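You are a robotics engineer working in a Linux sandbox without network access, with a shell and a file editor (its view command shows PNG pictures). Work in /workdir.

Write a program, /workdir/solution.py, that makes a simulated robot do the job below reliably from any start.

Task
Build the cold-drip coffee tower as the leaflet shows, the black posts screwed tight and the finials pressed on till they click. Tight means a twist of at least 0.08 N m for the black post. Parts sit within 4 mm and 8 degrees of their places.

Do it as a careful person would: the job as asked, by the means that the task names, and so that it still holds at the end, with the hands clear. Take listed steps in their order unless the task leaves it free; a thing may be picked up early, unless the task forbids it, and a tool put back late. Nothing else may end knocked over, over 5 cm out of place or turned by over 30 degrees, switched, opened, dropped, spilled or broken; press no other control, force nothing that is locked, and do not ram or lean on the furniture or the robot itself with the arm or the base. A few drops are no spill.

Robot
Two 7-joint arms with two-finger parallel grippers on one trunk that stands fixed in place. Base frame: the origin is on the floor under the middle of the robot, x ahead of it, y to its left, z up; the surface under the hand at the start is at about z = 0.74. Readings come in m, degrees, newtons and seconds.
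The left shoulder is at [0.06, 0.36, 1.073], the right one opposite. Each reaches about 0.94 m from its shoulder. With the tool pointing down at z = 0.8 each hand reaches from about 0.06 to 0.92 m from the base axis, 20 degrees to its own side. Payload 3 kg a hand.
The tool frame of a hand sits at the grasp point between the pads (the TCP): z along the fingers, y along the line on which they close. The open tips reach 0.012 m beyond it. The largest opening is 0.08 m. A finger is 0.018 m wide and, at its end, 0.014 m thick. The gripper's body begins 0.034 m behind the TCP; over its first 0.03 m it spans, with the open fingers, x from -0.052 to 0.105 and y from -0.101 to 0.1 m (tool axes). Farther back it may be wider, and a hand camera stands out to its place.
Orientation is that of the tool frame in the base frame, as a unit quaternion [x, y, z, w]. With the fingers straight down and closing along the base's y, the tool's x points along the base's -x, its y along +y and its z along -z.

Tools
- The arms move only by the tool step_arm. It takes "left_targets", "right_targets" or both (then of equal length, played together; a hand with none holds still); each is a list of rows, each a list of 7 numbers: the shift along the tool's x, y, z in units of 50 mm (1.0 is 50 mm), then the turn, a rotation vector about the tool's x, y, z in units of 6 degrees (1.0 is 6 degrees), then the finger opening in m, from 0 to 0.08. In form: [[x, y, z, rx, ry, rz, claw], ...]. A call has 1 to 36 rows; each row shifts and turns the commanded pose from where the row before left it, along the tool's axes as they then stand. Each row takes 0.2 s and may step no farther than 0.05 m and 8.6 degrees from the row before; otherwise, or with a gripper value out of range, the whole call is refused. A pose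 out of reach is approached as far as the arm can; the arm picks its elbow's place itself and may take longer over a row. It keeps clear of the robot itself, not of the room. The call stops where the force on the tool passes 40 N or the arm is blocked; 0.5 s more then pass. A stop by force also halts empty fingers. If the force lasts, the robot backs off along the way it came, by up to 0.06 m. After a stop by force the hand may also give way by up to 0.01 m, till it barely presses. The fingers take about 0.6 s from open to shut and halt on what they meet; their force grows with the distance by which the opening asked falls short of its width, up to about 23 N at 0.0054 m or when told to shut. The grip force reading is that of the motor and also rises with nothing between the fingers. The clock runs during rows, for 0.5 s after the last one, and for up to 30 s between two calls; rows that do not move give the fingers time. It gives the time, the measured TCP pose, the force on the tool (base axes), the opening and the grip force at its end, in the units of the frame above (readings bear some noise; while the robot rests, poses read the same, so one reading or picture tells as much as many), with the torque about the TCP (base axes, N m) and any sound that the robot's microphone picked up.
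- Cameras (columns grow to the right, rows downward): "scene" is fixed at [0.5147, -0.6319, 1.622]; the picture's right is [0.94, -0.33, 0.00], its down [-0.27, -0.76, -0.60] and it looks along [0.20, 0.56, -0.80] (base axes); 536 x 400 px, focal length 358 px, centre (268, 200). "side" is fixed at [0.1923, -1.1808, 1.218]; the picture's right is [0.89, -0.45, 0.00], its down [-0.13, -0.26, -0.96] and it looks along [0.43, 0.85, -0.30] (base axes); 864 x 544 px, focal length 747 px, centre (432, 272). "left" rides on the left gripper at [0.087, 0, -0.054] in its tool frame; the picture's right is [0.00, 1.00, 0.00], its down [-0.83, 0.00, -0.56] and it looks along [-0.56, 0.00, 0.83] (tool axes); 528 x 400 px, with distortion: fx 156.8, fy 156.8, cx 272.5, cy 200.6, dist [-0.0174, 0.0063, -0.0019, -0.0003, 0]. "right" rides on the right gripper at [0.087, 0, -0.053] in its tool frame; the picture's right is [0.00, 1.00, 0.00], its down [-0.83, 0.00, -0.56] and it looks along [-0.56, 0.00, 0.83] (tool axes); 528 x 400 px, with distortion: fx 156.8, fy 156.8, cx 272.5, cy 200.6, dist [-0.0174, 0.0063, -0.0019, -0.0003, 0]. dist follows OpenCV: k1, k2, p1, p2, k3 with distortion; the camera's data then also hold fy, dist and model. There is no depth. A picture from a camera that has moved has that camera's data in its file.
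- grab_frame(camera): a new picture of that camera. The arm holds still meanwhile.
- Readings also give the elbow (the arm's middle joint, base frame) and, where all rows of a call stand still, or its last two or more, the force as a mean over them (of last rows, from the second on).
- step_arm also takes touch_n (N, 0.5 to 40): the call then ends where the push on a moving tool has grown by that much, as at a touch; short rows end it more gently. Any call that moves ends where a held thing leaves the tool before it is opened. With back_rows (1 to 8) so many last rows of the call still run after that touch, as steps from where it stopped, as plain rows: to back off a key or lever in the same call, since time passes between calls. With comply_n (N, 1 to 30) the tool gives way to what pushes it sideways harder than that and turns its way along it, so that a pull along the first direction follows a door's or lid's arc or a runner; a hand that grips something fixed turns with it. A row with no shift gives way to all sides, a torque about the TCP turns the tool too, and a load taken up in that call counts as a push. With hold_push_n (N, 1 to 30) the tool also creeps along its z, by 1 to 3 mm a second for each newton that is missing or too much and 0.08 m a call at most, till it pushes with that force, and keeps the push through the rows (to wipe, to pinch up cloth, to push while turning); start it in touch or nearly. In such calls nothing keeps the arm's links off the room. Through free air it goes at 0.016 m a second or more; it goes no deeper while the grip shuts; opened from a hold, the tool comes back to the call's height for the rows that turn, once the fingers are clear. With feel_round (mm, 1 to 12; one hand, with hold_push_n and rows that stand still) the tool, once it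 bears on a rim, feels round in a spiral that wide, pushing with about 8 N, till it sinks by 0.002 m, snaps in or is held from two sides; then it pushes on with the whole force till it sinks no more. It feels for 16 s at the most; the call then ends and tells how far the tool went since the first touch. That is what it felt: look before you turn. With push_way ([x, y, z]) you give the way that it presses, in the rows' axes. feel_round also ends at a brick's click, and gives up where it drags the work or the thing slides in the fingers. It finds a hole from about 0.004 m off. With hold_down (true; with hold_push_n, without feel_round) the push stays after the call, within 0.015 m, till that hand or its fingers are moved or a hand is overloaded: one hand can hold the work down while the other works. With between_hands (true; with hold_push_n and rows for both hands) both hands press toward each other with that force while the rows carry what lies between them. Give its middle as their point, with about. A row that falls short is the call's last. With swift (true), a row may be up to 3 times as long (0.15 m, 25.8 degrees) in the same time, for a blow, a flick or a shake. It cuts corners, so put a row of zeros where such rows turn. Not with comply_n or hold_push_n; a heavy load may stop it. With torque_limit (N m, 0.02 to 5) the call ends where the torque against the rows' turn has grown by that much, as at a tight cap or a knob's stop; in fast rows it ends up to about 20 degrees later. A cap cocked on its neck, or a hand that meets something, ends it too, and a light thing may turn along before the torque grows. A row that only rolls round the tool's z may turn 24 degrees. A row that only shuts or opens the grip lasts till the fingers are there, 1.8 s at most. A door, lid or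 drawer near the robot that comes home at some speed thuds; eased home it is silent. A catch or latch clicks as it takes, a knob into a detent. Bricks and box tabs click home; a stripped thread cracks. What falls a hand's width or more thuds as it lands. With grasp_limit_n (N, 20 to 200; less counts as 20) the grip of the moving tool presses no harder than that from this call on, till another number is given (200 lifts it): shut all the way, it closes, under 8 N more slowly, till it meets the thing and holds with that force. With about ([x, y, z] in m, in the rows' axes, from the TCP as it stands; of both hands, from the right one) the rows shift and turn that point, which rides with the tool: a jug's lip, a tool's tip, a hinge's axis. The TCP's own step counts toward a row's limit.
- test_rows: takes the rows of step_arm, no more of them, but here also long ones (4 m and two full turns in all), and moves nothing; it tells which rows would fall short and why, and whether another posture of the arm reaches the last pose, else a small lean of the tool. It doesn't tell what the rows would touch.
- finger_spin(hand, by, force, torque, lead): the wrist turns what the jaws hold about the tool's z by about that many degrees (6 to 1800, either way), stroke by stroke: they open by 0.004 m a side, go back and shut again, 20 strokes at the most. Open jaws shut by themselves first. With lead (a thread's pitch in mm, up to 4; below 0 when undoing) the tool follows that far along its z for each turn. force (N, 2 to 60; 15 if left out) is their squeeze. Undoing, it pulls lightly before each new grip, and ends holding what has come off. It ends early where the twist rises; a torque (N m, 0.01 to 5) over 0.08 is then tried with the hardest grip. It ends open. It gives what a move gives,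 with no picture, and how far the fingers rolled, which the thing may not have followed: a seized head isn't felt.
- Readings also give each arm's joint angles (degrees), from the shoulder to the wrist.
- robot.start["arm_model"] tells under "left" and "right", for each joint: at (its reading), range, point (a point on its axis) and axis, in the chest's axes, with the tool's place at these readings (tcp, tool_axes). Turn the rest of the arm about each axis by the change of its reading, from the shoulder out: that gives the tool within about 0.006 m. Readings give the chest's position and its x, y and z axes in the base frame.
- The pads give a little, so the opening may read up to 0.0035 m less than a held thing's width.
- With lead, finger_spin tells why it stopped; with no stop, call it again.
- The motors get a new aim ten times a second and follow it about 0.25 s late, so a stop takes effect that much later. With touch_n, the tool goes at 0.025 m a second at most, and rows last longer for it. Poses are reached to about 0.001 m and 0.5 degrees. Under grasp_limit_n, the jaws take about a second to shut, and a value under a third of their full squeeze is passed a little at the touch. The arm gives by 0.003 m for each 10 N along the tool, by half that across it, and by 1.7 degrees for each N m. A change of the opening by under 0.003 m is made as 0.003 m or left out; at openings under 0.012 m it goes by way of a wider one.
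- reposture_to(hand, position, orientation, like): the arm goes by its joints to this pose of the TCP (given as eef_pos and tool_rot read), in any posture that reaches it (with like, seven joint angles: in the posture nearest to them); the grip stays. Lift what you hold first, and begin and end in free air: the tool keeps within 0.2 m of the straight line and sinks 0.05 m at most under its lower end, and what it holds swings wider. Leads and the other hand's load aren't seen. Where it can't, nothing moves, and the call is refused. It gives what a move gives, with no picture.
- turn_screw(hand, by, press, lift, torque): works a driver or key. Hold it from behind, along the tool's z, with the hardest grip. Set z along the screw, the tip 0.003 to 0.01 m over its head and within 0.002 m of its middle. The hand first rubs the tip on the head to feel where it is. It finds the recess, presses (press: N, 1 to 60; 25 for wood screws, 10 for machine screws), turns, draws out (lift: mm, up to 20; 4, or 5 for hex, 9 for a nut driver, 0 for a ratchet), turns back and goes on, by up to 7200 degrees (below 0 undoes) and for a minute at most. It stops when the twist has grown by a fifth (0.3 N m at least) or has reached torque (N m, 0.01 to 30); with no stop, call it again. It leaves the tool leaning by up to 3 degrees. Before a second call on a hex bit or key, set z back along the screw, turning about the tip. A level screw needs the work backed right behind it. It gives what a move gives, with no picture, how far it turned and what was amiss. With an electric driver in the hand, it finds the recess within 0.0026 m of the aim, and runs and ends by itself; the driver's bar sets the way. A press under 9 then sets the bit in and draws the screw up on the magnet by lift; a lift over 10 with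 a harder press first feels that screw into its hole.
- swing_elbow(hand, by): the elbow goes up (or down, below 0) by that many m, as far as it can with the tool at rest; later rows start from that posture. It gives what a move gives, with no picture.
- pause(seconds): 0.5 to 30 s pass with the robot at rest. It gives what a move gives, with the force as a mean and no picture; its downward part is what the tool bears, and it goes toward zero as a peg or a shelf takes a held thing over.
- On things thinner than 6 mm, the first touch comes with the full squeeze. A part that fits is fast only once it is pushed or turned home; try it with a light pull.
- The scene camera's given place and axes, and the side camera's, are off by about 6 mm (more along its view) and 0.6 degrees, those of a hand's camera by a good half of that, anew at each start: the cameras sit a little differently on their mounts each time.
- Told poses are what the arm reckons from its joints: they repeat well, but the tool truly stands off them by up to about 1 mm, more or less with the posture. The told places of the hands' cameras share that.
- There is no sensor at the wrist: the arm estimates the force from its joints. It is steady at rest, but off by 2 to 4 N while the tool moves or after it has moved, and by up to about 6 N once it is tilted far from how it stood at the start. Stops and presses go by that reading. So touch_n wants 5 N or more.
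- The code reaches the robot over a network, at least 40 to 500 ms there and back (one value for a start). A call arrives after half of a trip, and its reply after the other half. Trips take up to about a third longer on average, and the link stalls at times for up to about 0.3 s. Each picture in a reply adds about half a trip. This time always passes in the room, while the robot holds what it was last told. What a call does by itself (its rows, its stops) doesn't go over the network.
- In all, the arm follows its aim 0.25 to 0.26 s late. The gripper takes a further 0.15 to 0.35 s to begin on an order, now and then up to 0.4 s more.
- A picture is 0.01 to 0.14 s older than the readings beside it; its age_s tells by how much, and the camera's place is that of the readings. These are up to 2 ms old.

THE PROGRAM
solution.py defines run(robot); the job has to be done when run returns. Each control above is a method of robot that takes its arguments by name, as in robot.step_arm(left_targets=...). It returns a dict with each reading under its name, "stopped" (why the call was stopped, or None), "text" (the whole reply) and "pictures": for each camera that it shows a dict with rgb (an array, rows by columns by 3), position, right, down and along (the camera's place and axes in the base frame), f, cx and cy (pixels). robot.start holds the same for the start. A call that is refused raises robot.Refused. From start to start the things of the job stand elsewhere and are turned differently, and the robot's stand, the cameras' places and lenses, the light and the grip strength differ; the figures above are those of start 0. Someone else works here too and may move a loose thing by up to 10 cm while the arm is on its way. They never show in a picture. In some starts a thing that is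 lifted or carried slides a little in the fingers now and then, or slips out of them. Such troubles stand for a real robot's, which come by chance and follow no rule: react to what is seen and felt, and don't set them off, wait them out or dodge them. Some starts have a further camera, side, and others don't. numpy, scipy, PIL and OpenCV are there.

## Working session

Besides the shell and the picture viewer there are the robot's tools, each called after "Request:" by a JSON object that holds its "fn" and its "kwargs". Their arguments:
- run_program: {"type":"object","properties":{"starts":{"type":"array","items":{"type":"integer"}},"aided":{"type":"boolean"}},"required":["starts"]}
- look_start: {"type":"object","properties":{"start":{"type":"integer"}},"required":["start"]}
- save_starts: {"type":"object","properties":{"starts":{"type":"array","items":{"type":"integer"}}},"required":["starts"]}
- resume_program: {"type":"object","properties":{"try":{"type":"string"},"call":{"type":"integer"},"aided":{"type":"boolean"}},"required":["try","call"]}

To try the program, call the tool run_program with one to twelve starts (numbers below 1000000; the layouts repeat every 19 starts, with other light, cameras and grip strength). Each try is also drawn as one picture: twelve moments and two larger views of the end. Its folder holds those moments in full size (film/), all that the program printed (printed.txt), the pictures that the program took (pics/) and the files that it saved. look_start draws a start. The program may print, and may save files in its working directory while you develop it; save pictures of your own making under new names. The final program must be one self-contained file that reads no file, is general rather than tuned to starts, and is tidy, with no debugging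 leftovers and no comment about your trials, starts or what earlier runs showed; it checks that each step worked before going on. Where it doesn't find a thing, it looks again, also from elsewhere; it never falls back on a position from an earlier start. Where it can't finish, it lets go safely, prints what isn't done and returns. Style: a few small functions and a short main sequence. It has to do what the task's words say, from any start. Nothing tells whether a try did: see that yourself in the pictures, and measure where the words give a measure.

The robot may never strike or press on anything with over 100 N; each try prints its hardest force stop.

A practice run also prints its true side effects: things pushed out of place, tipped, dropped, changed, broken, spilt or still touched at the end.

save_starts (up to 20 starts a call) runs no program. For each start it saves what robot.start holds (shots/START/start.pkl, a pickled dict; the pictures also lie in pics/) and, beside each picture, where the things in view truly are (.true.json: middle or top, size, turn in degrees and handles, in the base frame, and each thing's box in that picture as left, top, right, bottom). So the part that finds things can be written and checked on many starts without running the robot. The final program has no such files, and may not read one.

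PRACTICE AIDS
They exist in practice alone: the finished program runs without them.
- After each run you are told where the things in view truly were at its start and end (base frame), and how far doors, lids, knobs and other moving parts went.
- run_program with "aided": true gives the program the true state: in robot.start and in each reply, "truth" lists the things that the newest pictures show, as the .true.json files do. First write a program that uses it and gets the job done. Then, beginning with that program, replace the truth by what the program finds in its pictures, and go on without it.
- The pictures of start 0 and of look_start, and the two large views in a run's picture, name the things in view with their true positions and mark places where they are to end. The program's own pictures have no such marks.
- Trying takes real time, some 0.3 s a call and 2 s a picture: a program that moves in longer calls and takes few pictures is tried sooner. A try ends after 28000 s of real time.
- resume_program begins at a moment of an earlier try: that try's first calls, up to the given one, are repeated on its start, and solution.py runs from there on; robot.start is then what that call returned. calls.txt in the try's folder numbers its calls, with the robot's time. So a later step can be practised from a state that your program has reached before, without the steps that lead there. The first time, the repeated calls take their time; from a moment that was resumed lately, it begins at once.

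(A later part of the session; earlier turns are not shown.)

View /workdir/pics/m1.png

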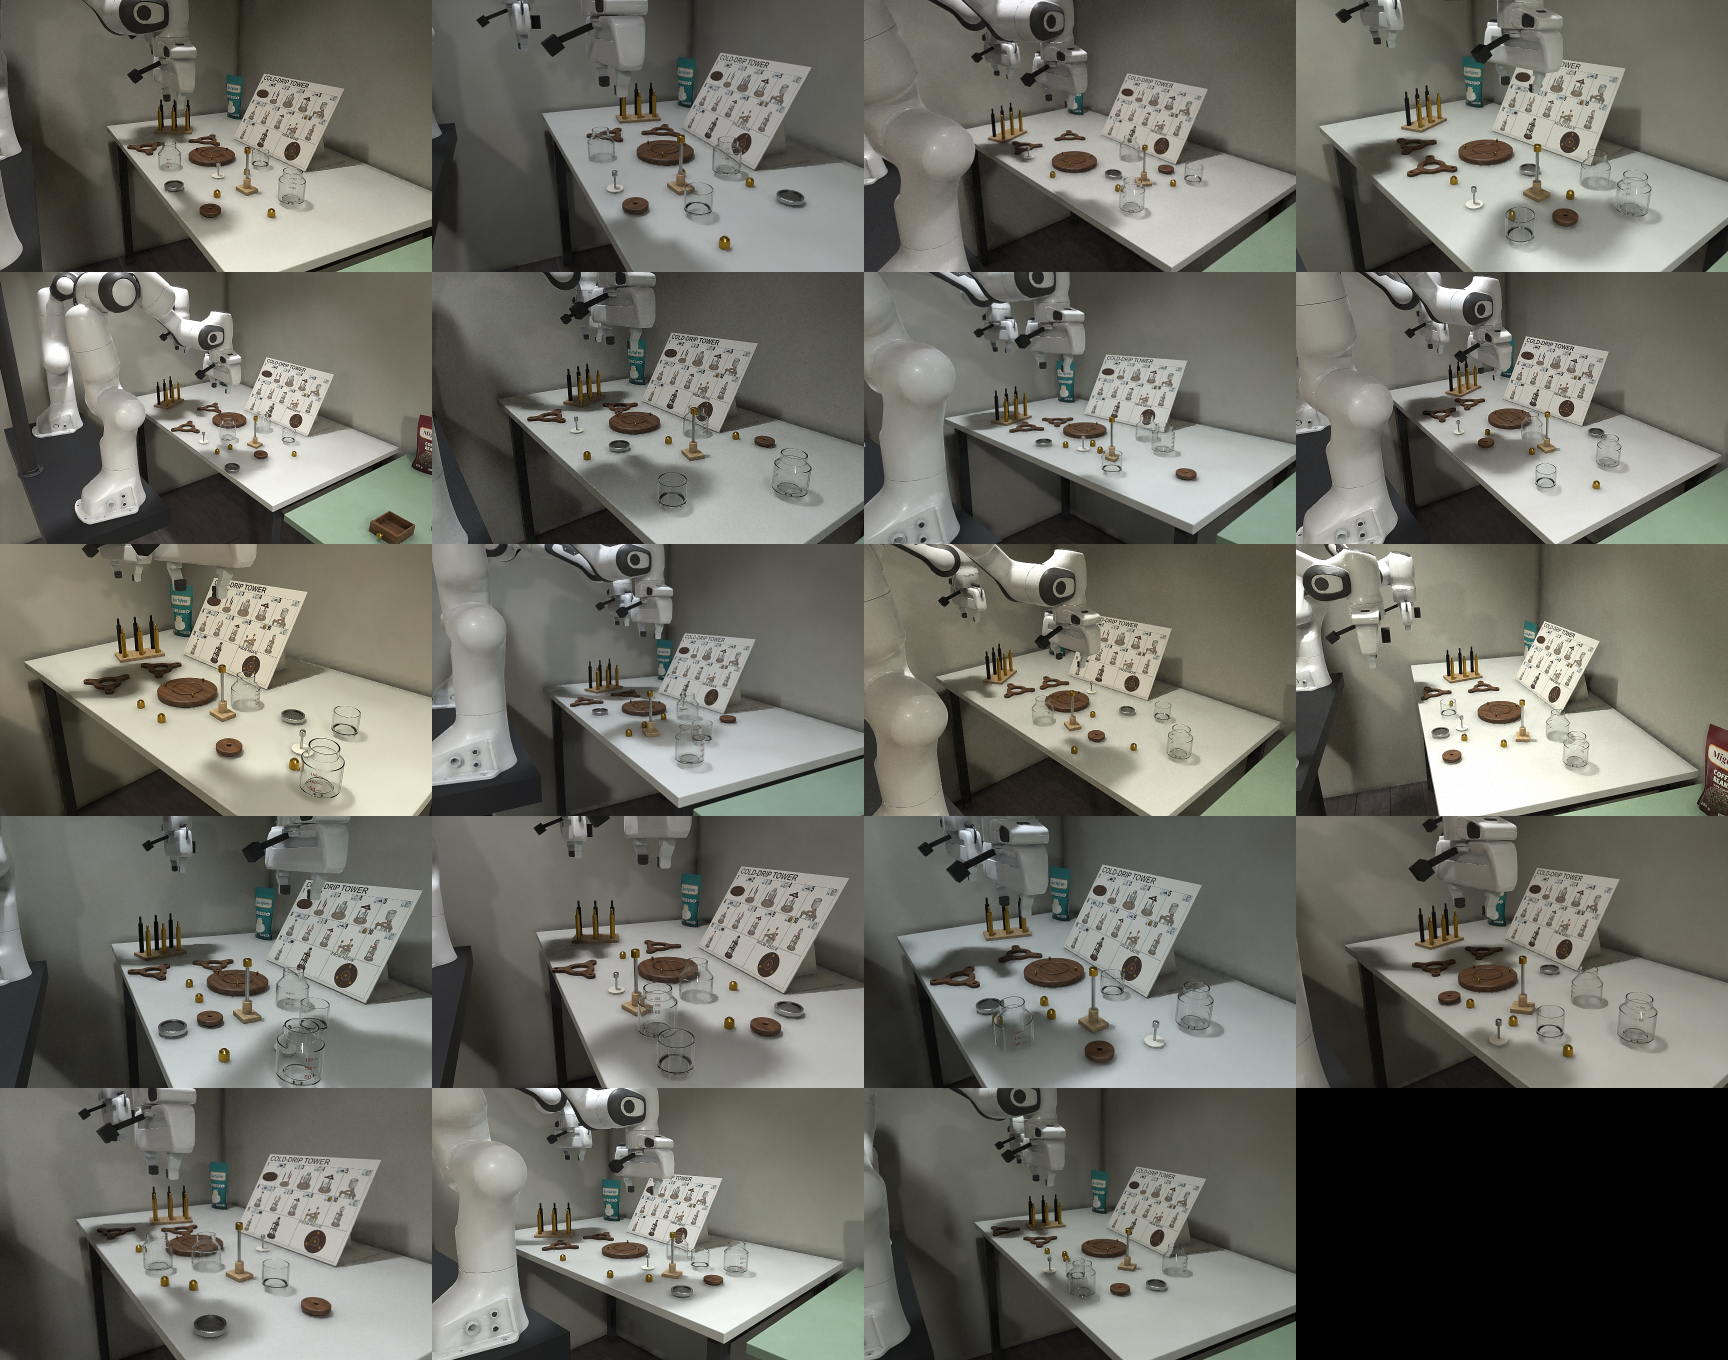

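```bash
cd /workdir; python3 -c "
import cv2, numpy as np
im=cv2.imread('shots/13/pics/000_side.png')
cv2.imwrite('pics/m1.png',cv2.resize(im[80:380,500:850],None,fx=4,fy=4,interpolation=cv2.INTER_CUBIC))
"; cat shots/15/pics/000_side.json; cat shots/15/pics/000_scene.json
```

```text
{"position": [0.0405, -0.9161, 1.1533], "right": [0.78, -0.6257, 0.0], "down": [-0.1964, -0.2448, -0.9495], "along": [0.5941, 0.7406, -0.3138], "f": 747.3, "cx": 432.0, "cy": 272.0, "age_s": 0.073}{"position": [0.1113, -0.9681, 1.8384], "right": [0.8544, -0.5196, 0.0], "down": [-0.3792, -0.6237, -0.6835], "along": [0.3551, 0.584, -0.7299], "f": 549.5, "cx": 268.0, "cy": 200.0, "age_s": 0.093}
```

View /workdir/pics/m1.png

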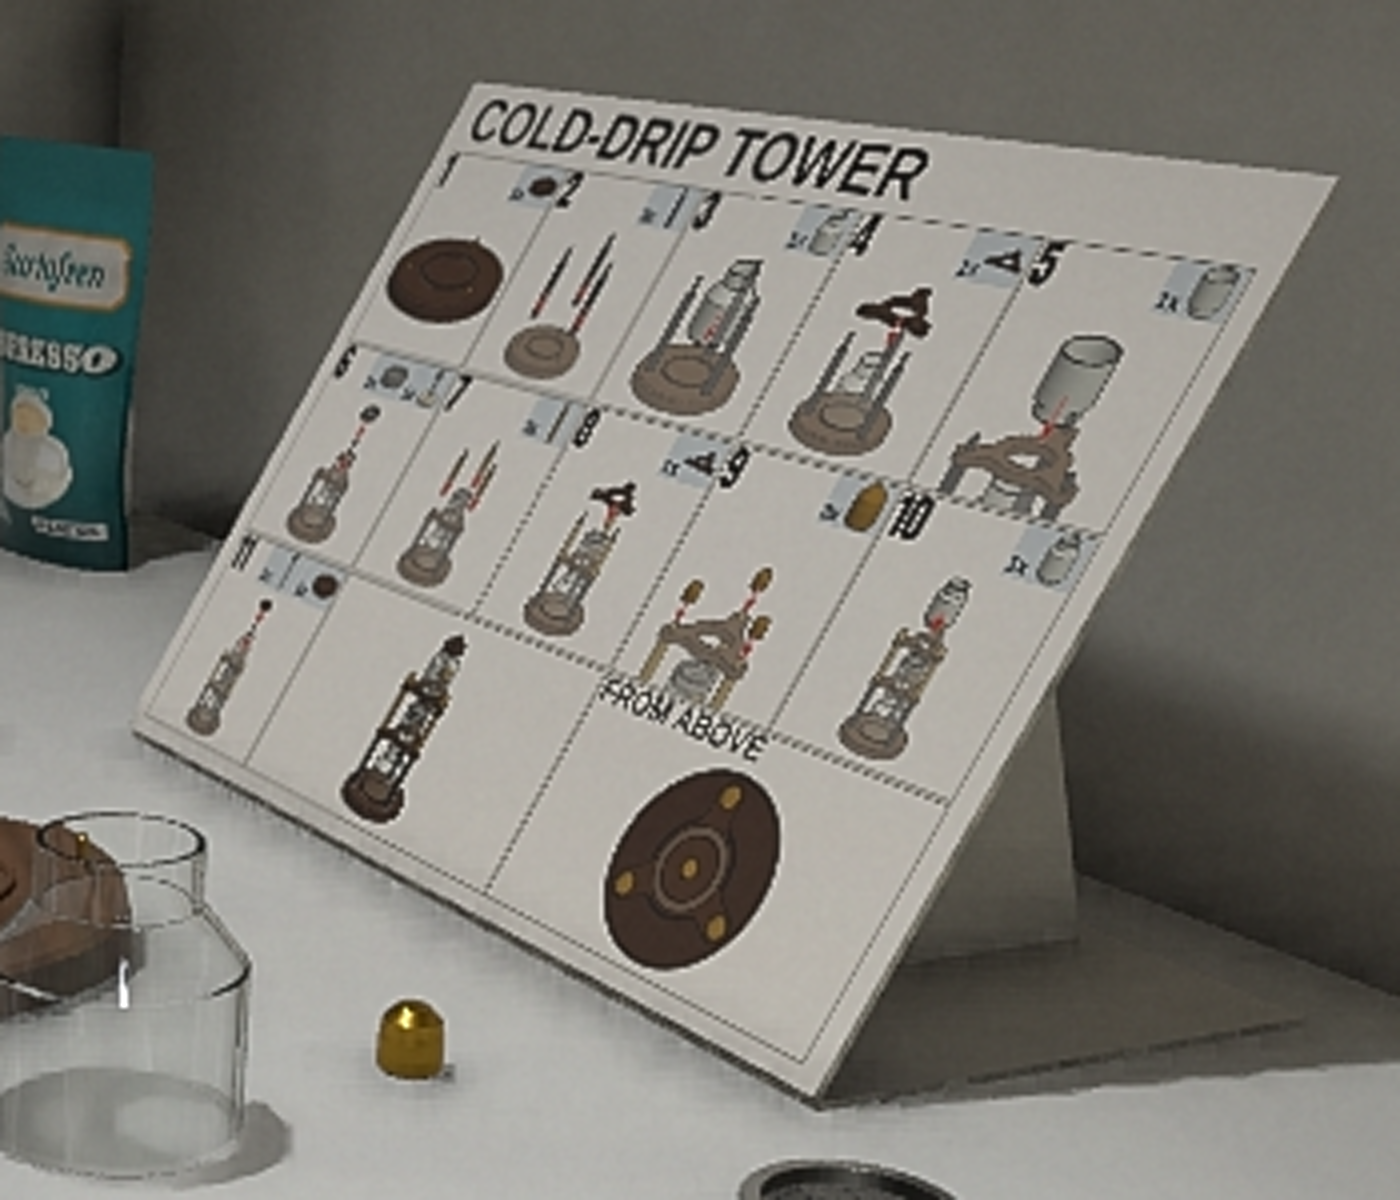

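View /workdir/shots/15/pics/000_side.png

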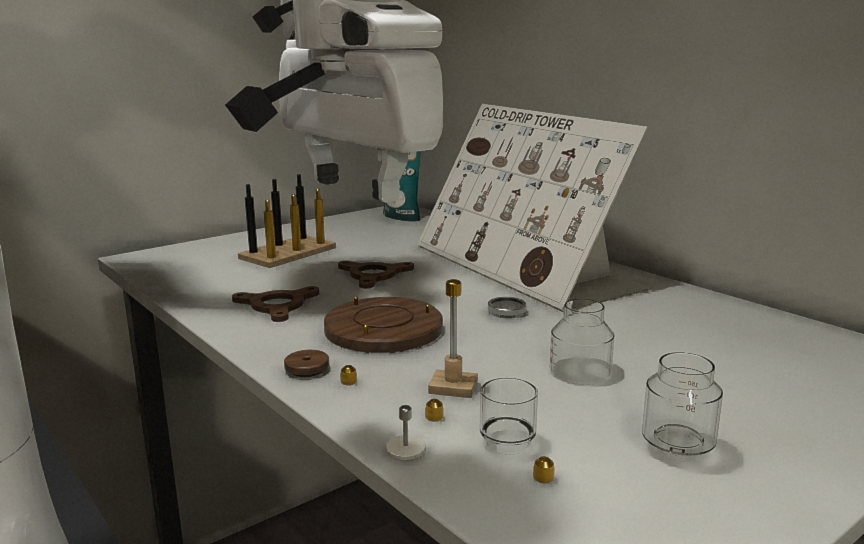

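```bash
cd /workdir; cat > lib0.py <<'E'
import numpy as np, cv2, pickle, math
from scipy.spatial.transform import Rotation as Rot
def Rz(a): return Rot.from_euler('z',a,degrees=True).as_matrix()
DOWN=np.diag([-1.,1,-1])
def down(yaw=0,pitch=0,roll=0):
    return Rz(yaw)@Rot.from_euler('y',-pitch,degrees=True).as_matrix()@Rot.from_euler('x',roll,degrees=True).as_matrix()@DOWN
class Arm:
    def __init__(s,robot,side):
        s.r=robot; s.side=side; s.take(robot.start); s.claw=0.08
    def take(s,rep):
        s.rep=rep
        s.p=np.array(rep[s.side+'_eef_pos']); s.R=Rot.from_quat(rep[s.side+'_tool_rot']).as_matrix()
        s.f=np.array(rep[s.side+'_force']); s.t=np.array(rep[s.side+'_ft_torque']); s.open=rep[s.side+'_opening']
        s.q=rep[s.side+'_joint angles']
        return rep
    def rows(s,p,R,claw=None,step=0.045,turn=8.0,n=1):
        if claw is not None: s.claw=claw
        d=np.array(p)-s.p; rv=Rot.from_matrix(s.R.T@R).as_rotvec()
        n=max(n,math.ceil(np.linalg.norm(d)/step),math.ceil(np.degrees(np.linalg.norm(rv))/turn))
        out=[]
        for i in range(n):
            Ri=s.R@Rot.from_rotvec(rv*i/n).as_matrix()
            out.append([*(Ri.T@d/n/0.05),*(np.degrees(rv)/n/6),s.claw])
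        return [[float(v) for v in r] for r in out]
    def go(s,p=None,R=None,claw=None,step=0.045,turn=8.0,n=1,hold=0,**kw):
        p=s.p if p is None else p; R=s.R if R is None else R
        rows=s.rows(p,R,claw,step,turn,n)+[[0,0,0,0,0,0,s.claw]]*hold
        while rows:
            rep=s.take(s.r.step_arm(**{s.side+'_targets':rows[:36]},**kw)); rows=rows[36:]
            if rep['stopped']: print('stopped',rep['stopped']); break
        return rep
    def grip(s,claw,**kw):
        s.claw=claw
        return s.take(s.r.step_arm(**{s.side+'_targets':[[0,0,0,0,0,0,claw]]},**kw))
    def pic(s):
        return s.r.grab_frame(camera=s.side)['pictures'][s.side]
    def say(s,tag=''):
        print(tag,'t',s.rep.get('clock'),'p',s.p,'tilt',np.round(np.degrees(Rot.from_matrix(s.R@DOWN.T).as_rotvec()),2),'f',s.f,'T',s.t,'open',s.open,'gf',s.rep[s.side+'_grip_force'],'stop',s.rep['stopped'])
def ray(c,uv):
    uv=np.atleast_2d(np.array(uv,float))
    if 'dist' in c:
        K=np.array([[c['f'],0,c['cx']],[0,c['fy'],c['cy']],[0,0,1]])
        n=cv2.undistortPoints(uv[:,None],K,np.array(c['dist'],float))[:,0]
    else: n=(uv-[c['cx'],c['cy']])/c['f']
    return n[:,:1]*np.array(c['right'])+n[:,1:]*np.array(c['down'])+np.array(c['along'])
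def onz(c,uv,z):
    d=ray(c,uv); o=np.array(c['position']); return o+d*((z-o[2])/d[:,2:])
def proj(c,P):
    P=np.asarray(P,float); d=P-np.array(c['position'])
    z=d@np.array(c['along']); x=d@np.array(c['right'])/z; y=d@np.array(c['down'])/z
    if 'dist' in c:
        k1,k2,p1,p2,k3=c['dist']; r=x*x+y*y; g=1+r*(k1+r*(k2+r*k3))
        x,y=x*g+2*p1*x*y+p2*(r+2*x*x),y*g+p1*(r+2*y*y)+2*p2*x*y
    return np.stack([x*c['f']+c['cx'],y*c.get('fy',c['f'])+c['cy']],-1)
def tri(cs,uvs):
    A=np.zeros((3,3)); b=np.zeros(3)
    for c,uv in zip(cs,uvs):
        d=ray(c,uv)[0]; d/=np.linalg.norm(d); M=np.eye(3)-np.outer(d,d); A+=M; b+=M@np.array(c['position'])
    return np.linalg.solve(A,b)
E
python3 -c "
from lib0 import *
import json
c=json.load(open('shots/15/pics/000_side.json'))
b=onz(c,[(418,246),(571,312)],0.742); print(b)
u=b[1]-b[0]; print(np.linalg.norm(u)); u/=np.linalg.norm(u)
from scipy.optimize import least_squares
r=least_squares(lambda v:np.r_[proj(c,b[0]+v)-(482,104),proj(c,b[1]+v)-(647,126),1000*v@u],[0.1,0,0.2]); print(r.x,r.fun,np.linalg.norm(r.x))
"
```

```text
[[ 0.89941607  0.19847267  0.742     ]
 [ 0.8624501  -0.22675364  0.742     ]]
0.42683005603569835
[ 0.14137285 -0.01161138  0.26639836] [-3.77329782 -0.72927376  3.4635887   0.82481659 -0.67595982] 0.3018098638462794
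```

```bash
cd /workdir; cat lib0.py > solution.py; cat >> solution.py <<'E'
def run(robot):
    L=Arm(robot,'left'); A=Arm(robot,'right')
    pics={}
    L.go([0.45,0.45,1.1],down()); L.say()
    o=np.array([0.8994,0.1985,0.742]); u=np.array([-0.037,-0.4252,0]); u/=np.linalg.norm(u); v=np.array([0.1414,-0.0116,0.2664]); v/=np.linalg.norm(v)
    n=np.cross(u,v); print(n)
    A.go([0.7,-0.1,1.1],down(-5,55)); A.say()
    for b in (0.29,0.21):
      for a in ((0.36,0.26,0.16,0.06) if b>0.25 else (0.06,0.16,0.26,0.36)):
        A.go(o+a*u+b*v+n*0.04,down(-5,55),hold=1); A.say()
        pics[f'leaf{a}_{b}']=A.pic()
    for a in (0.33,0.2,0.08):
        A.go(o+a*u+0.14*v+n*0.05,down(-5,25),hold=1); A.say()
        pics[f'leaf{a}_low']=A.pic()
    A.go([0.7,0,1.05],down())
    for name,(x,y,z) in dict(base=(0.602,-0.107,0.772),lid=(0.453,-0.152,0.76),filt=(0.436,-0.381,0.79),needle=(0.561,-0.307,0.875),cup=(0.525,-0.436,0.8),flask=(0.65,-0.554,0.836),carafe=(0.712,-0.374,0.83),spr=(0.784,-0.17,0.76),shelf=(0.525,0.095,0.75)).items():
        A.go([A.p[0],A.p[1],0.96]); A.go([x+0.06,y,0.96],down()); A.go([x+0.06,y,max(z+0.03,0.90 if name in('cup','filt','carafe','flask','base') else 0.8)],hold=1); A.say(name)
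        pics[name]=A.pic()
    A.go([A.p[0],A.p[1],1.0]); A.go([0.5,-0.3,1.0])
    L.go([0.72,0.31,1.0],down()); L.go([0.72,0.31,0.92],hold=1); pics['rack']=L.pic()
    L.go([0.64,0.31,0.92],hold=1); pics['rack2']=L.pic()
    pickle.dump(pics,open('e1.pkl','wb'))
E
```

```text
(no output)
```

Request:
{"fn": "run_program", "kwargs": {"starts": [15]}}

```text
start 15: the program ran to its end; ended at 78 s after 68 calls; force stops 0; side effects: none; picture: runs/003_start15/film.png
truly, at the start (base frame, m): tower base middle [0.602, -0.107, 0.756], turned 3.0 degrees; three-armed shelf middle [0.525, 0.095, 0.745], turned 35.0 degrees; three-armed shelf middle [0.722, 0.098, 0.745], turned 136.0 degrees; brass post middle [0.626, 0.277, 0.805], turned -78.0 degrees; brass post middle [0.684, 0.289, 0.805], turned -78.0 degrees; brass post middle [0.743, 0.301, 0.805], turned -78.0 degrees; small carafe middle [0.712, -0.374, 0.784], turned -116.0 degrees; grounds cup middle [0.525, -0.436, 0.77], turned 123.0 degrees; ceramic filter middle [0.436, -0.381, 0.765], turned 142.0 degrees; sprinkler plate middle [0.784, -0.17, 0.747], turned 21.0 degrees; water flask middle [0.65, -0.554, 0.788], turned 114.0 degrees; flask lid middle [0.453, -0.152, 0.748], turned -19.0 degrees; drip needle middle [0.561, -0.307, 0.813], turned -52.0 degrees; black post middle [0.615, 0.328, 0.816], turned -78.0 degrees; brass finial middle [0.474, -0.215, 0.75], turned 98.0 degrees; black post middle [0.674, 0.34, 0.816], turned -78.0 degrees
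truly, at the end (base frame, m): tower base middle [0.602, -0.107, 0.756], turned 3.0 degrees; three-armed shelf middle [0.525, 0.095, 0.745], turned 35.0 degrees; three-armed shelf middle [0.722, 0.098, 0.745], turned 136.0 degrees; brass post middle [0.626, 0.277, 0.805], turned -78.0 degrees; brass post middle [0.684, 0.289, 0.805], turned -78.0 degrees; brass post middle [0.743, 0.301, 0.805], turned -78.0 degrees; small carafe middle [0.712, -0.374, 0.784], turned -116.0 degrees; grounds cup middle [0.525, -0.436, 0.77], turned 123.0 degrees; ceramic filter middle [0.436, -0.381, 0.765], turned 142.0 degrees; sprinkler plate middle [0.784, -0.17, 0.747], turned 21.0 degrees; water flask middle [0.65, -0.554, 0.788], turned 114.0 degrees; flask lid middle [0.453, -0.152, 0.748], turned -19.0 degrees; drip needle middle [0.561, -0.307, 0.813], turned -52.0 degrees; black post middle [0.615, 0.328, 0.816], turned -78.0 degrees; brass finial middle [0.474, -0.215, 0.75], turned 98.0 degrees; black post middle [0.674, 0.34, 0.816], turned -78.0 degrees
7  1.016 ] tilt [ -2.26 -54.89  -4.52] f [-2.6  5.2  0.5] T [-0.46  0.11 -0.36] open 0.0799 gf 0.0 stop None
 t 11.7 p [ 0.9692 -0.1496  1.0168] tilt [ -2.26 -54.94  -4.53] f [-2.1  2.8 -0.8] T [-0.45 -0.06 -0.28] open 0.0799 gf 0.0 stop None
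 t 13.1 p [ 0.9686 -0.1471  1.0167] tilt [ -2.26 -54.94  -4.53] f [-0.8  4.3 -1. ] T [-0.48 -0.03 -0.46] open 0.0799 gf 0.0 stop None
 t 15.6 p [ 0.9659 -0.1358  1.0148] tilt [ -2.26 -54.89  -4.29] f [-1.8  3.4 -0.2] T [-0.46 -0.08 -0.15] open 0.0799 gf 0.0 stop None
 t 17.2 p [ 0.9624 -0.1227  1.0082] tilt [ -2.26 -54.89  -4.29] f [-0.7  3.8  0.7] T [-0.48  0.32 -0.3 ] open 0.0799 gf 0.0 stop None
 t 18.8 p [ 0.9388 -0.0653  0.9453] tilt [ -2.26 -54.94  -4.53] f [-2.5  5.4  0.7] T [-0.56  0.01 -0.32] open 0.0799 gf 0.0 stop None
 t 20.5 p [ 0.9312 -0.1655  0.9469] tilt [ -2.26 -54.94  -4.53] f [-3.1  4.   1.2] T [-0.64 -0.03 -0.3 ] open 0.0799 gf 0.0 stop None
 t 22.3 p [ 0.8927 -0.1319  0.8891] tilt [ -1.5  -25.08  -5.2 ] f [0.2 1.6 1. ] T [-0.11  0.09 -0.08] open 0.0799 gf 0.0 stop None
 t 23.9 p [ 0.896  -0.0883  0.8892] tilt [ -1.27 -25.08  -5.2 ] f [-0.7  2.5  0. ] T [-0.35 -0.01  0.1 ] open 0.0799 gf 0.1 stop None
 t 24.9 p [ 0.8959 -0.0868  0.8892] tilt [ -1.27 -25.08  -5.2 ] f [0.8 1.5 2.3] T [-0.26  0.33  0.08] open 0.0799 gf 0.0 stop None
base t 31.1 p [ 0.6626 -0.1071  0.9   ] tilt [ 0.11  0.23 -0.23] f [ 0.5  0.5 -0.5] T [-0.08  0.2   0.02] open 0.0799 gf 0.0 stop None
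lid t 35.5 p [ 0.5134 -0.1512  0.8   ] tilt [-0.11 -0.11  0.34] f [1.7 2.  1.5] T [-0.19  0.3   0.03] open 0.0799 gf 0.0 stop None
filt t 40.0 p [ 0.4968 -0.381   0.8999] tilt [-0.23  0.11 -0.11] f [-0.7  1.2  0.6] T [-0.22  0.    0.07] open 0.0799 gf 0.0 stop None
needle t 43.8 p [ 0.6212 -0.3073  0.9048] tilt [ 0.11  0.   -0.11] f [-0.8  0.8  1.4] T [-0.04 -0.06  0.1 ] open 0.0799 gf 0.1 stop None
cup t 48.8 p [ 0.5847 -0.4369  0.8993] tilt [-0.11 -0.23 -0.11] f [-1.2  2.4 -0.7] T [-0.17  0.03  0.15] open 0.0799 gf 0.1 stop None
flask t 52.6 p [ 0.71   -0.5534  0.8998] tilt [-0.11  0.11  0.  ] f [0.7 1.1 0.5] T [-0.15  0.15 -0.14] open 0.0799 gf 0.0 stop None
carafe t 56.5 p [ 0.7728 -0.3741  0.8999] tilt [-0.11  0.11  0.  ] f [0.3 2.1 1. ] T [-0.15  0.16 -0.06] open 0.0799 gf 0.0 stop None
spr t 61.4 p [ 0.8418 -0.171   0.8002] tilt [0. 0. 0.] f [-0.8  2.1 -0.3] T [-0.16 -0.03 -0.01] open 0.0799 gf 0.1 stop None
shelf t 67.8 p [0.584  0.0962 0.8001] tilt [0.   0.11 0.  ] f [-1.8  1.7  0.9] T [0.01 0.   0.12] open 0.0799 gf 0.1 stop None
```

```bash
cd /workdir; ls runs/003_start15 runs/003_start15/pics | head -80; head -8 runs/003_start15/printed.txt; head -20 runs/003_start15/calls.txt; ls
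```

```text
runs/003_start15:
calls.txt
e1.pkl
film
film.png
pics
printed.txt
solution.py

runs/003_start15/pics:
000_left.json
000_left.png
000_right.json
000_right.png
000_scene.json
000_scene.png
000_side.json
000_side.png
005_right.json
005_right.png
007_right.json
007_right.png
010_right.json
010_right.png
012_right.json
012_right.png
014_right.json
014_right.png
017_right.json
017_right.png
019_right.json
019_right.png
021_right.json
021_right.png
024_right.json
024_right.png
026_right.json
026_right.png
028_right.json
028_right.png
034_right.json
034_right.png
039_right.json
039_right.png
044_right.json
044_right.png
048_right.json
048_right.png
053_right.json
053_right.png
058_right.json
058_right.png
063_right.json
063_right.png
068_right.json
068_right.png
073_right.json
073_right.png
079_left.json
079_left.png
081_left.json
081_left.png
 t 3.5 p [0.4505 0.4493 1.1002] tilt [-0.11  0.    0.  ] f [ 0.1  0.3 -1.8] T [-0.01  0.04 -0.09] open 0.0799 gf 0.0 stop None
[-0.87931194  0.07651586  0.47005365]
 t 6.3 p [ 0.7004 -0.1004  1.0991] tilt [ -2.5  -54.94  -4.65] f [-2.1  4.   1. ] T [-0.62  0.1  -0.17] open 0.0799 gf 0.1 stop None
 t 8.8 p [ 0.9689 -0.168   1.0173] tilt [ -2.26 -54.89  -4.52] f [-3.4  4.4  2. ] T [-0.55  0.04 -0.38] open 0.0799 gf 0.1 stop None
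 t 10.6 p [ 0.9698 -0.1527  1.016 ] tilt [ -2.26 -54.89  -4.52] f [-2.6  5.2  0.5] T [-0.46  0.11 -0.36] open 0.0799 gf 0.0 stop None
 t 11.7 p [ 0.9692 -0.1496  1.0168] tilt [ -2.26 -54.94  -4.53] f [-2.1  2.8 -0.8] T [-0.45 -0.06 -0.28] open 0.0799 gf 0.0 stop None
 t 13.1 p [ 0.9686 -0.1471  1.0167] tilt [ -2.26 -54.94  -4.53] f [-0.8  4.3 -1. ] T [-0.48 -0.03 -0.46] open 0.0799 gf 0.0 stop None
 t 15.6 p [ 0.9659 -0.1358  1.0148] tilt [ -2.26 -54.89  -4.29] f [-1.8  3.4 -0.2] T [-0.46 -0.08 -0.15] open 0.0799 gf 0.0 stop None
1 3.5 s step_arm
2 6.3 s step_arm
3 8.8 s step_arm
4 8.9 s grab_frame
5 10.6 s step_arm
6 10.7 s grab_frame
7 11.7 s step_arm
8 11.8 s grab_frame
9 13.1 s step_arm
10 13.2 s grab_frame
11 15.6 s step_arm
12 15.7 s grab_frame
13 17.2 s step_arm
14 17.3 s grab_frame
15 18.8 s step_arm
16 18.9 s grab_frame
17 20.5 s step_arm
18 20.6 s grab_frame
19 22.3 s step_arm
20 22.4 s grab_frame
lib0.py
pics
runs
shots
solution.py
start0
truth.py
```

```bash
cd /workdir; cat > mont.py <<'E'
import cv2,numpy as np,sys
def mont(ims,cols,out,labels=None):
    h=max(i.shape[0] for i in ims); w=max(i.shape[1] for i in ims)
    rows=(len(ims)+cols-1)//cols
    M=np.zeros((rows*h,cols*w,3),np.uint8)
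    for k,i in enumerate(ims):
        if i.ndim==2: i=cv2.cvtColor(i,cv2.COLOR_GRAY2BGR)
        M[k//cols*h:k//cols*h+i.shape[0],k%cols*w:k%cols*w+i.shape[1]]=i
        if labels: cv2.putText(M,str(labels[k]),(k%cols*w+3,k//cols*h+14),0,0.45,(0,255,255),1)
    cv2.imwrite(out,M)
E
python3 -c "
import pickle,cv2
from mont import *
p=pickle.load(open('runs/003_start15/e1.pkl','rb'))
ks=['leaf0.36_0.29','leaf0.36_0.21','leaf0.26_0.21','leaf0.33_low']
print(list(p))
mont([cv2.resize(p[k]['rgb'][::-1,::-1,::-1][90:],None,fx=1.8,fy=1.8,interpolation=cv2.INTER_CUBIC) for k in ks],2,'pics/m1.png')
ks=list(p)[11:]
mont([p[k]['rgb'][:330,:,::-1] for k in ks],3,'pics/m2.png',ks)
"
```

```text
['leaf0.36_0.29', 'leaf0.26_0.29', 'leaf0.16_0.29', 'leaf0.06_0.29', 'leaf0.06_0.21', 'leaf0.16_0.21', 'leaf0.26_0.21', 'leaf0.36_0.21', 'leaf0.33_low', 'leaf0.2_low', 'leaf0.08_low', 'base', 'lid', 'filt', 'needle', 'cup', 'flask', 'carafe', 'spr', 'shelf', 'rack', 'rack2']
```

View /workdir/pics/m1.png

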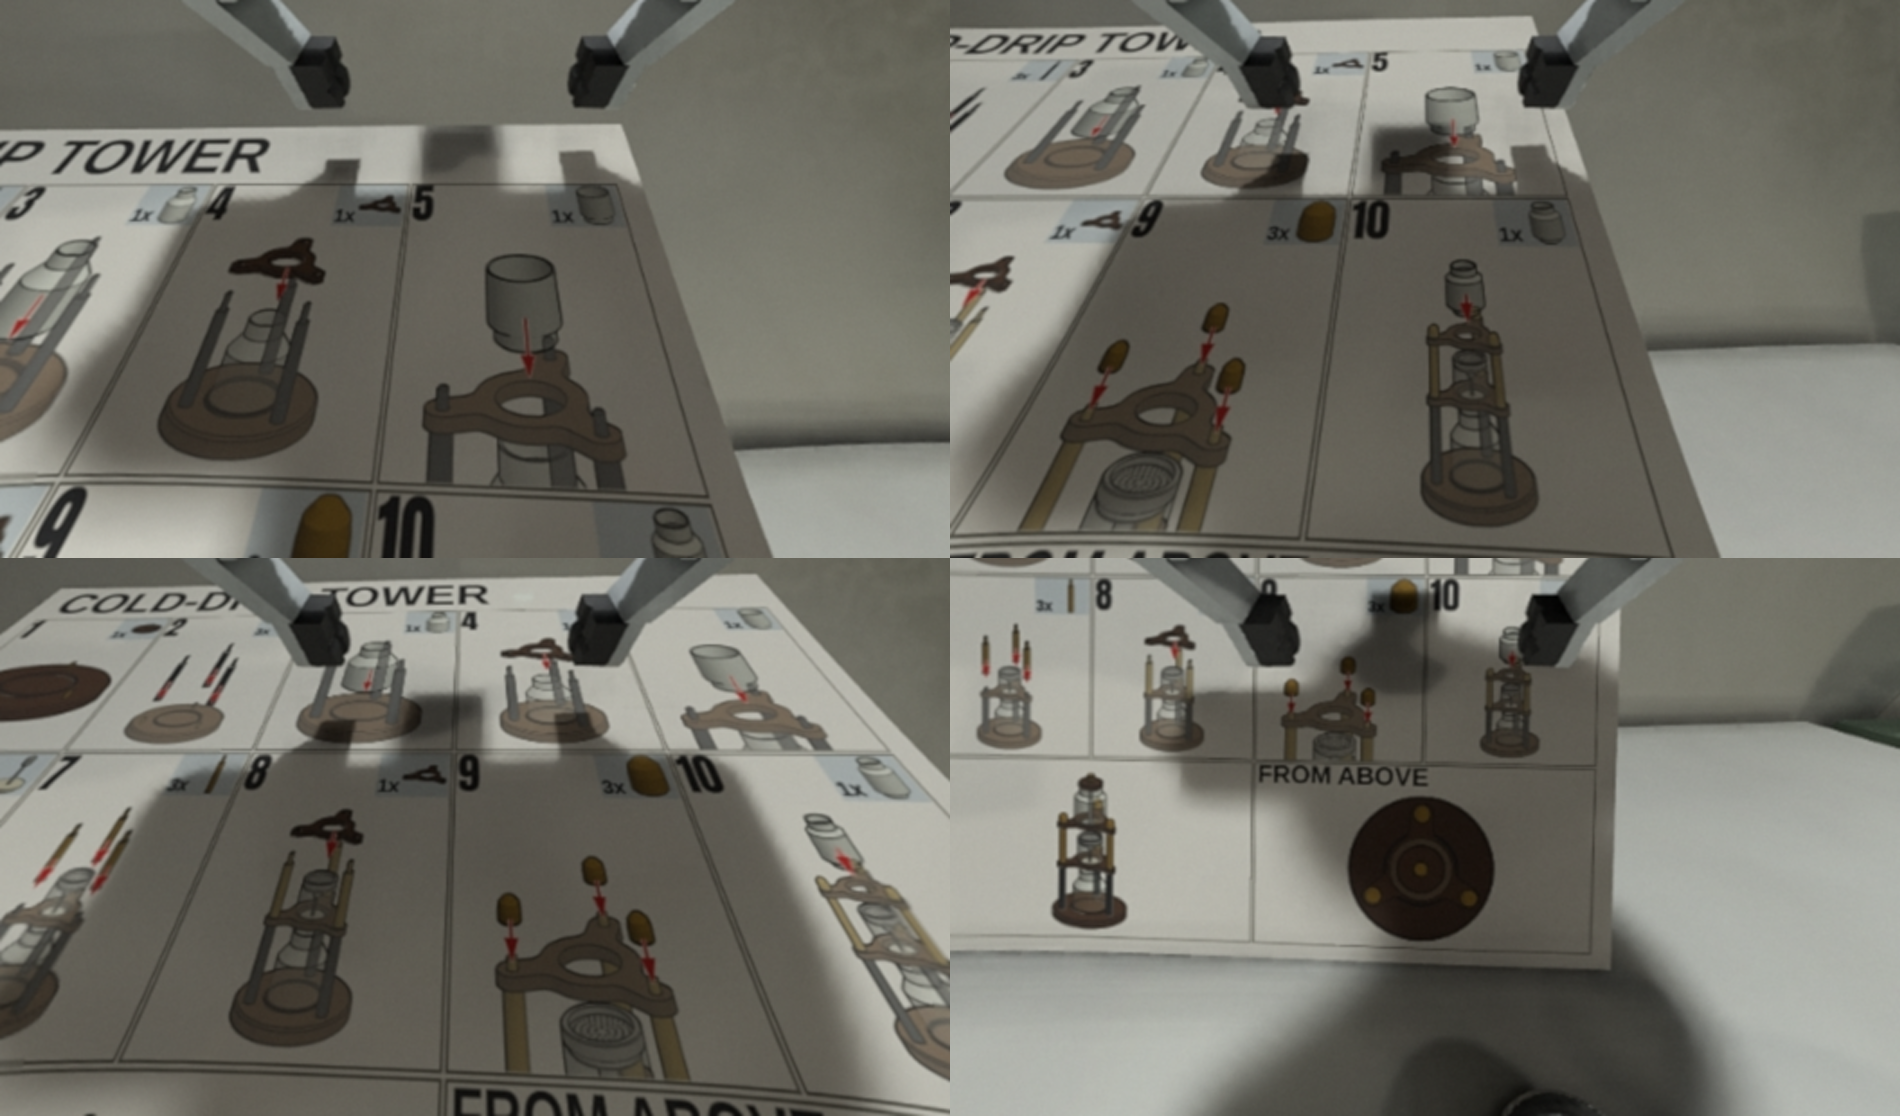

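View /workdir/pics/m2.png

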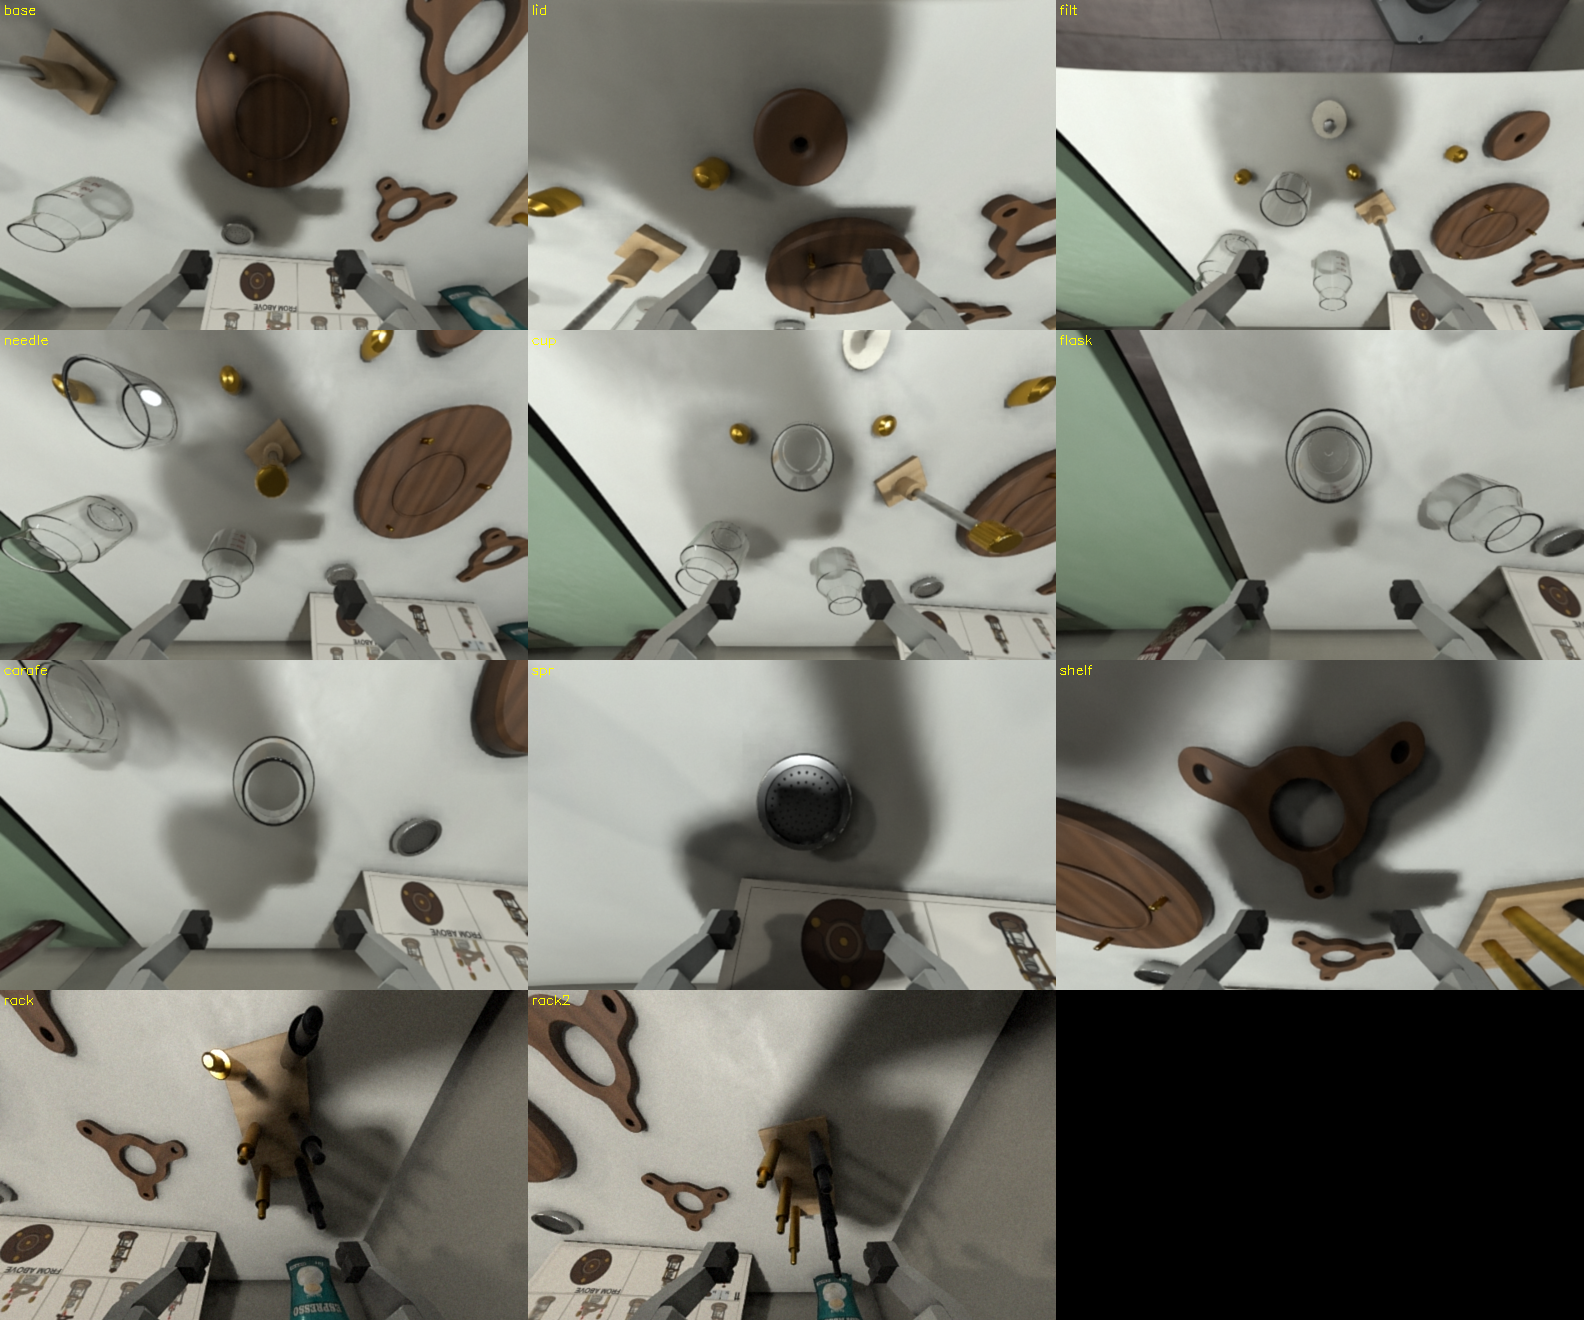

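```bash
cd /workdir; cat lib0.py > solution.py; cat >> solution.py <<'E'
def run(robot):
    L=Arm(robot,'left'); A=Arm(robot,'right')
    pics={}
    A.go([0.45,-0.45,1.1],down())
    o=np.array([0.8994,0.1985,0.742]); u=np.array([-0.037,-0.4252,0]); u/=np.linalg.norm(u); v=np.array([0.1414,-0.0116,0.2664]); v/=np.linalg.norm(v)
    n=np.cross(u,v); print(n)
    L.go([0.75,0.15,1.1],down(-5,50)); L.say()
    for a,b,pt in ((0.09,0.27,50),(0.06,0.2,50),(0.06,0.18,50),(0.06,0.13,35),(0.06,0.11,30),(0.16,0.11,30)):
        L.go(o+a*u+b*v+n*0.028,down(-5,pt),hold=1); L.say()
        pics[f'leaf{a}_{b}']=L.pic()
    L.go([0.7,0.2,1.1],down())
    pickle.dump(pics,open('e1.pkl','wb'))
E
```

```text
(no output)
```

Request:
{"fn": "run_program", "kwargs": {"starts": [15]}}

```text
start 15: the program ran to its end; ended at 15 s after 15 calls; force stops 0; side effects: none; picture: runs/004_start15/film.png
truly, at the start (base frame, m): tower base middle [0.602, -0.107, 0.756], turned 3.0 degrees; three-armed shelf middle [0.525, 0.095, 0.745], turned 35.0 degrees; three-armed shelf middle [0.722, 0.098, 0.745], turned 136.0 degrees; brass post middle [0.626, 0.277, 0.805], turned -78.0 degrees; brass post middle [0.684, 0.289, 0.805], turned -78.0 degrees; brass post middle [0.743, 0.301, 0.805], turned -78.0 degrees; small carafe middle [0.712, -0.374, 0.784], turned -116.0 degrees; grounds cup middle [0.525, -0.436, 0.77], turned 123.0 degrees; ceramic filter middle [0.436, -0.381, 0.765], turned 142.0 degrees; sprinkler plate middle [0.784, -0.17, 0.747], turned 21.0 degrees; water flask middle [0.65, -0.554, 0.788], turned 114.0 degrees; flask lid middle [0.453, -0.152, 0.748], turned -19.0 degrees; drip needle middle [0.561, -0.307, 0.813], turned -52.0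 degrees; black post middle [0.615, 0.328, 0.816], turned -78.0 degrees; brass finial middle [0.474, -0.215, 0.75], turned 98.0 degrees; black post middle [0.674, 0.34, 0.816], turned -78.0 degrees
truly, at the end (base frame, m): tower base middle [0.602, -0.107, 0.756], turned 3.0 degrees; three-armed shelf middle [0.525, 0.095, 0.745], turned 35.0 degrees; three-armed shelf middle [0.722, 0.098, 0.745], turned 136.0 degrees; brass post middle [0.626, 0.277, 0.805], turned -78.0 degrees; brass post middle [0.684, 0.289, 0.805], turned -78.0 degrees; brass post middle [0.743, 0.301, 0.805], turned -78.0 degrees; small carafe middle [0.712, -0.374, 0.784], turned -116.0 degrees; grounds cup middle [0.525, -0.436, 0.77], turned 123.0 degrees; ceramic filter middle [0.436, -0.381, 0.765], turned 142.0 degrees; sprinkler plate middle [0.784, -0.17, 0.747], turned 21.0 degrees; water flask middle [0.65, -0.554, 0.788], turned 114.0 degrees; flask lid middle [0.453, -0.152, 0.748], turned -19.0 degrees; drip needle middle [0.561, -0.307, 0.813], turned -52.0 degrees; black post middle [0.615, 0.328, 0.816], turned -78.0 degrees; brass finial middle [0.474, -0.215, 0.75], turned 98.0 degrees; black post middle [0.674, 0.34, 0.816], turned -78.0 degrees
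[-0.87931194  0.07651586  0.47005365]
 t 3.2 p [0.75   0.1493 1.1004] tilt [ -2.25 -50.07  -4.73] f [ 3.1 -0.3  0.1] T [ 0.05  0.07 -0.27] open 0.0799 gf 0.0 stop None
 t 5.8 p [0.9581 0.1084 1.0075] tilt [ -2.13 -49.97  -4.62] f [ 2.8 -1.5 -0.1] T [ 0.31  0.08 -0.17] open 0.0799 gf 0.1 stop None
 t 7.4 p [0.9616 0.1337 0.9322] tilt [ -2.01 -49.97  -4.5 ] f [ 1.6 -0.5 -0.5] T [ 0.09  0.08 -0.31] open 0.0799 gf 0.0 stop None
 t 8.5 p [0.9543 0.1342 0.9141] tilt [ -2.13 -49.96  -5.09] f [2.4 0.  0. ] T [ 0.06  0.14 -0.28] open 0.0799 gf 0.0 stop None
 t 9.9 p [0.9305 0.1353 0.8696] tilt [ -1.75 -35.03  -4.77] f [ 2.3  0.3 -0.1] T [ 0.06  0.13 -0.3 ] open 0.0799 gf 0.1 stop None
 t 11.2 p [0.9221 0.1367 0.8519] tilt [ -1.28 -30.03  -4.75] f [ 3.1 -0.5 -1.4] T [ 0.23  0.22 -0.19] open 0.0799 gf 0.0 stop None
 t 12.2 p [0.9178 0.1145 0.852 ] tilt [ -1.16 -29.92  -4.87] f [ 2.9 -1.2 -0.9] T [ 0.24  0.2  -0.18] open 0.0799 gf 0.0 stop None
```

```bash
cd /workdir; python3 -c "
import pickle,cv2,glob
from mont import *
p=pickle.load(open(sorted(glob.glob('runs/*/e1.pkl'))[-1],'rb'))
ks=list(p)
ks=[ks[i] for i in (0,2,4,5)]
mont([cv2.convertScaleAbs(cv2.resize(p[k]['rgb'][::-1,::-1,::-1][100:,110:420],None,fx=2.4,fy=2.4,interpolation=cv2.INTER_CUBIC),alpha=1.5) for k in ks],2,'pics/m1.png')
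"
```

```text
(no output)
```

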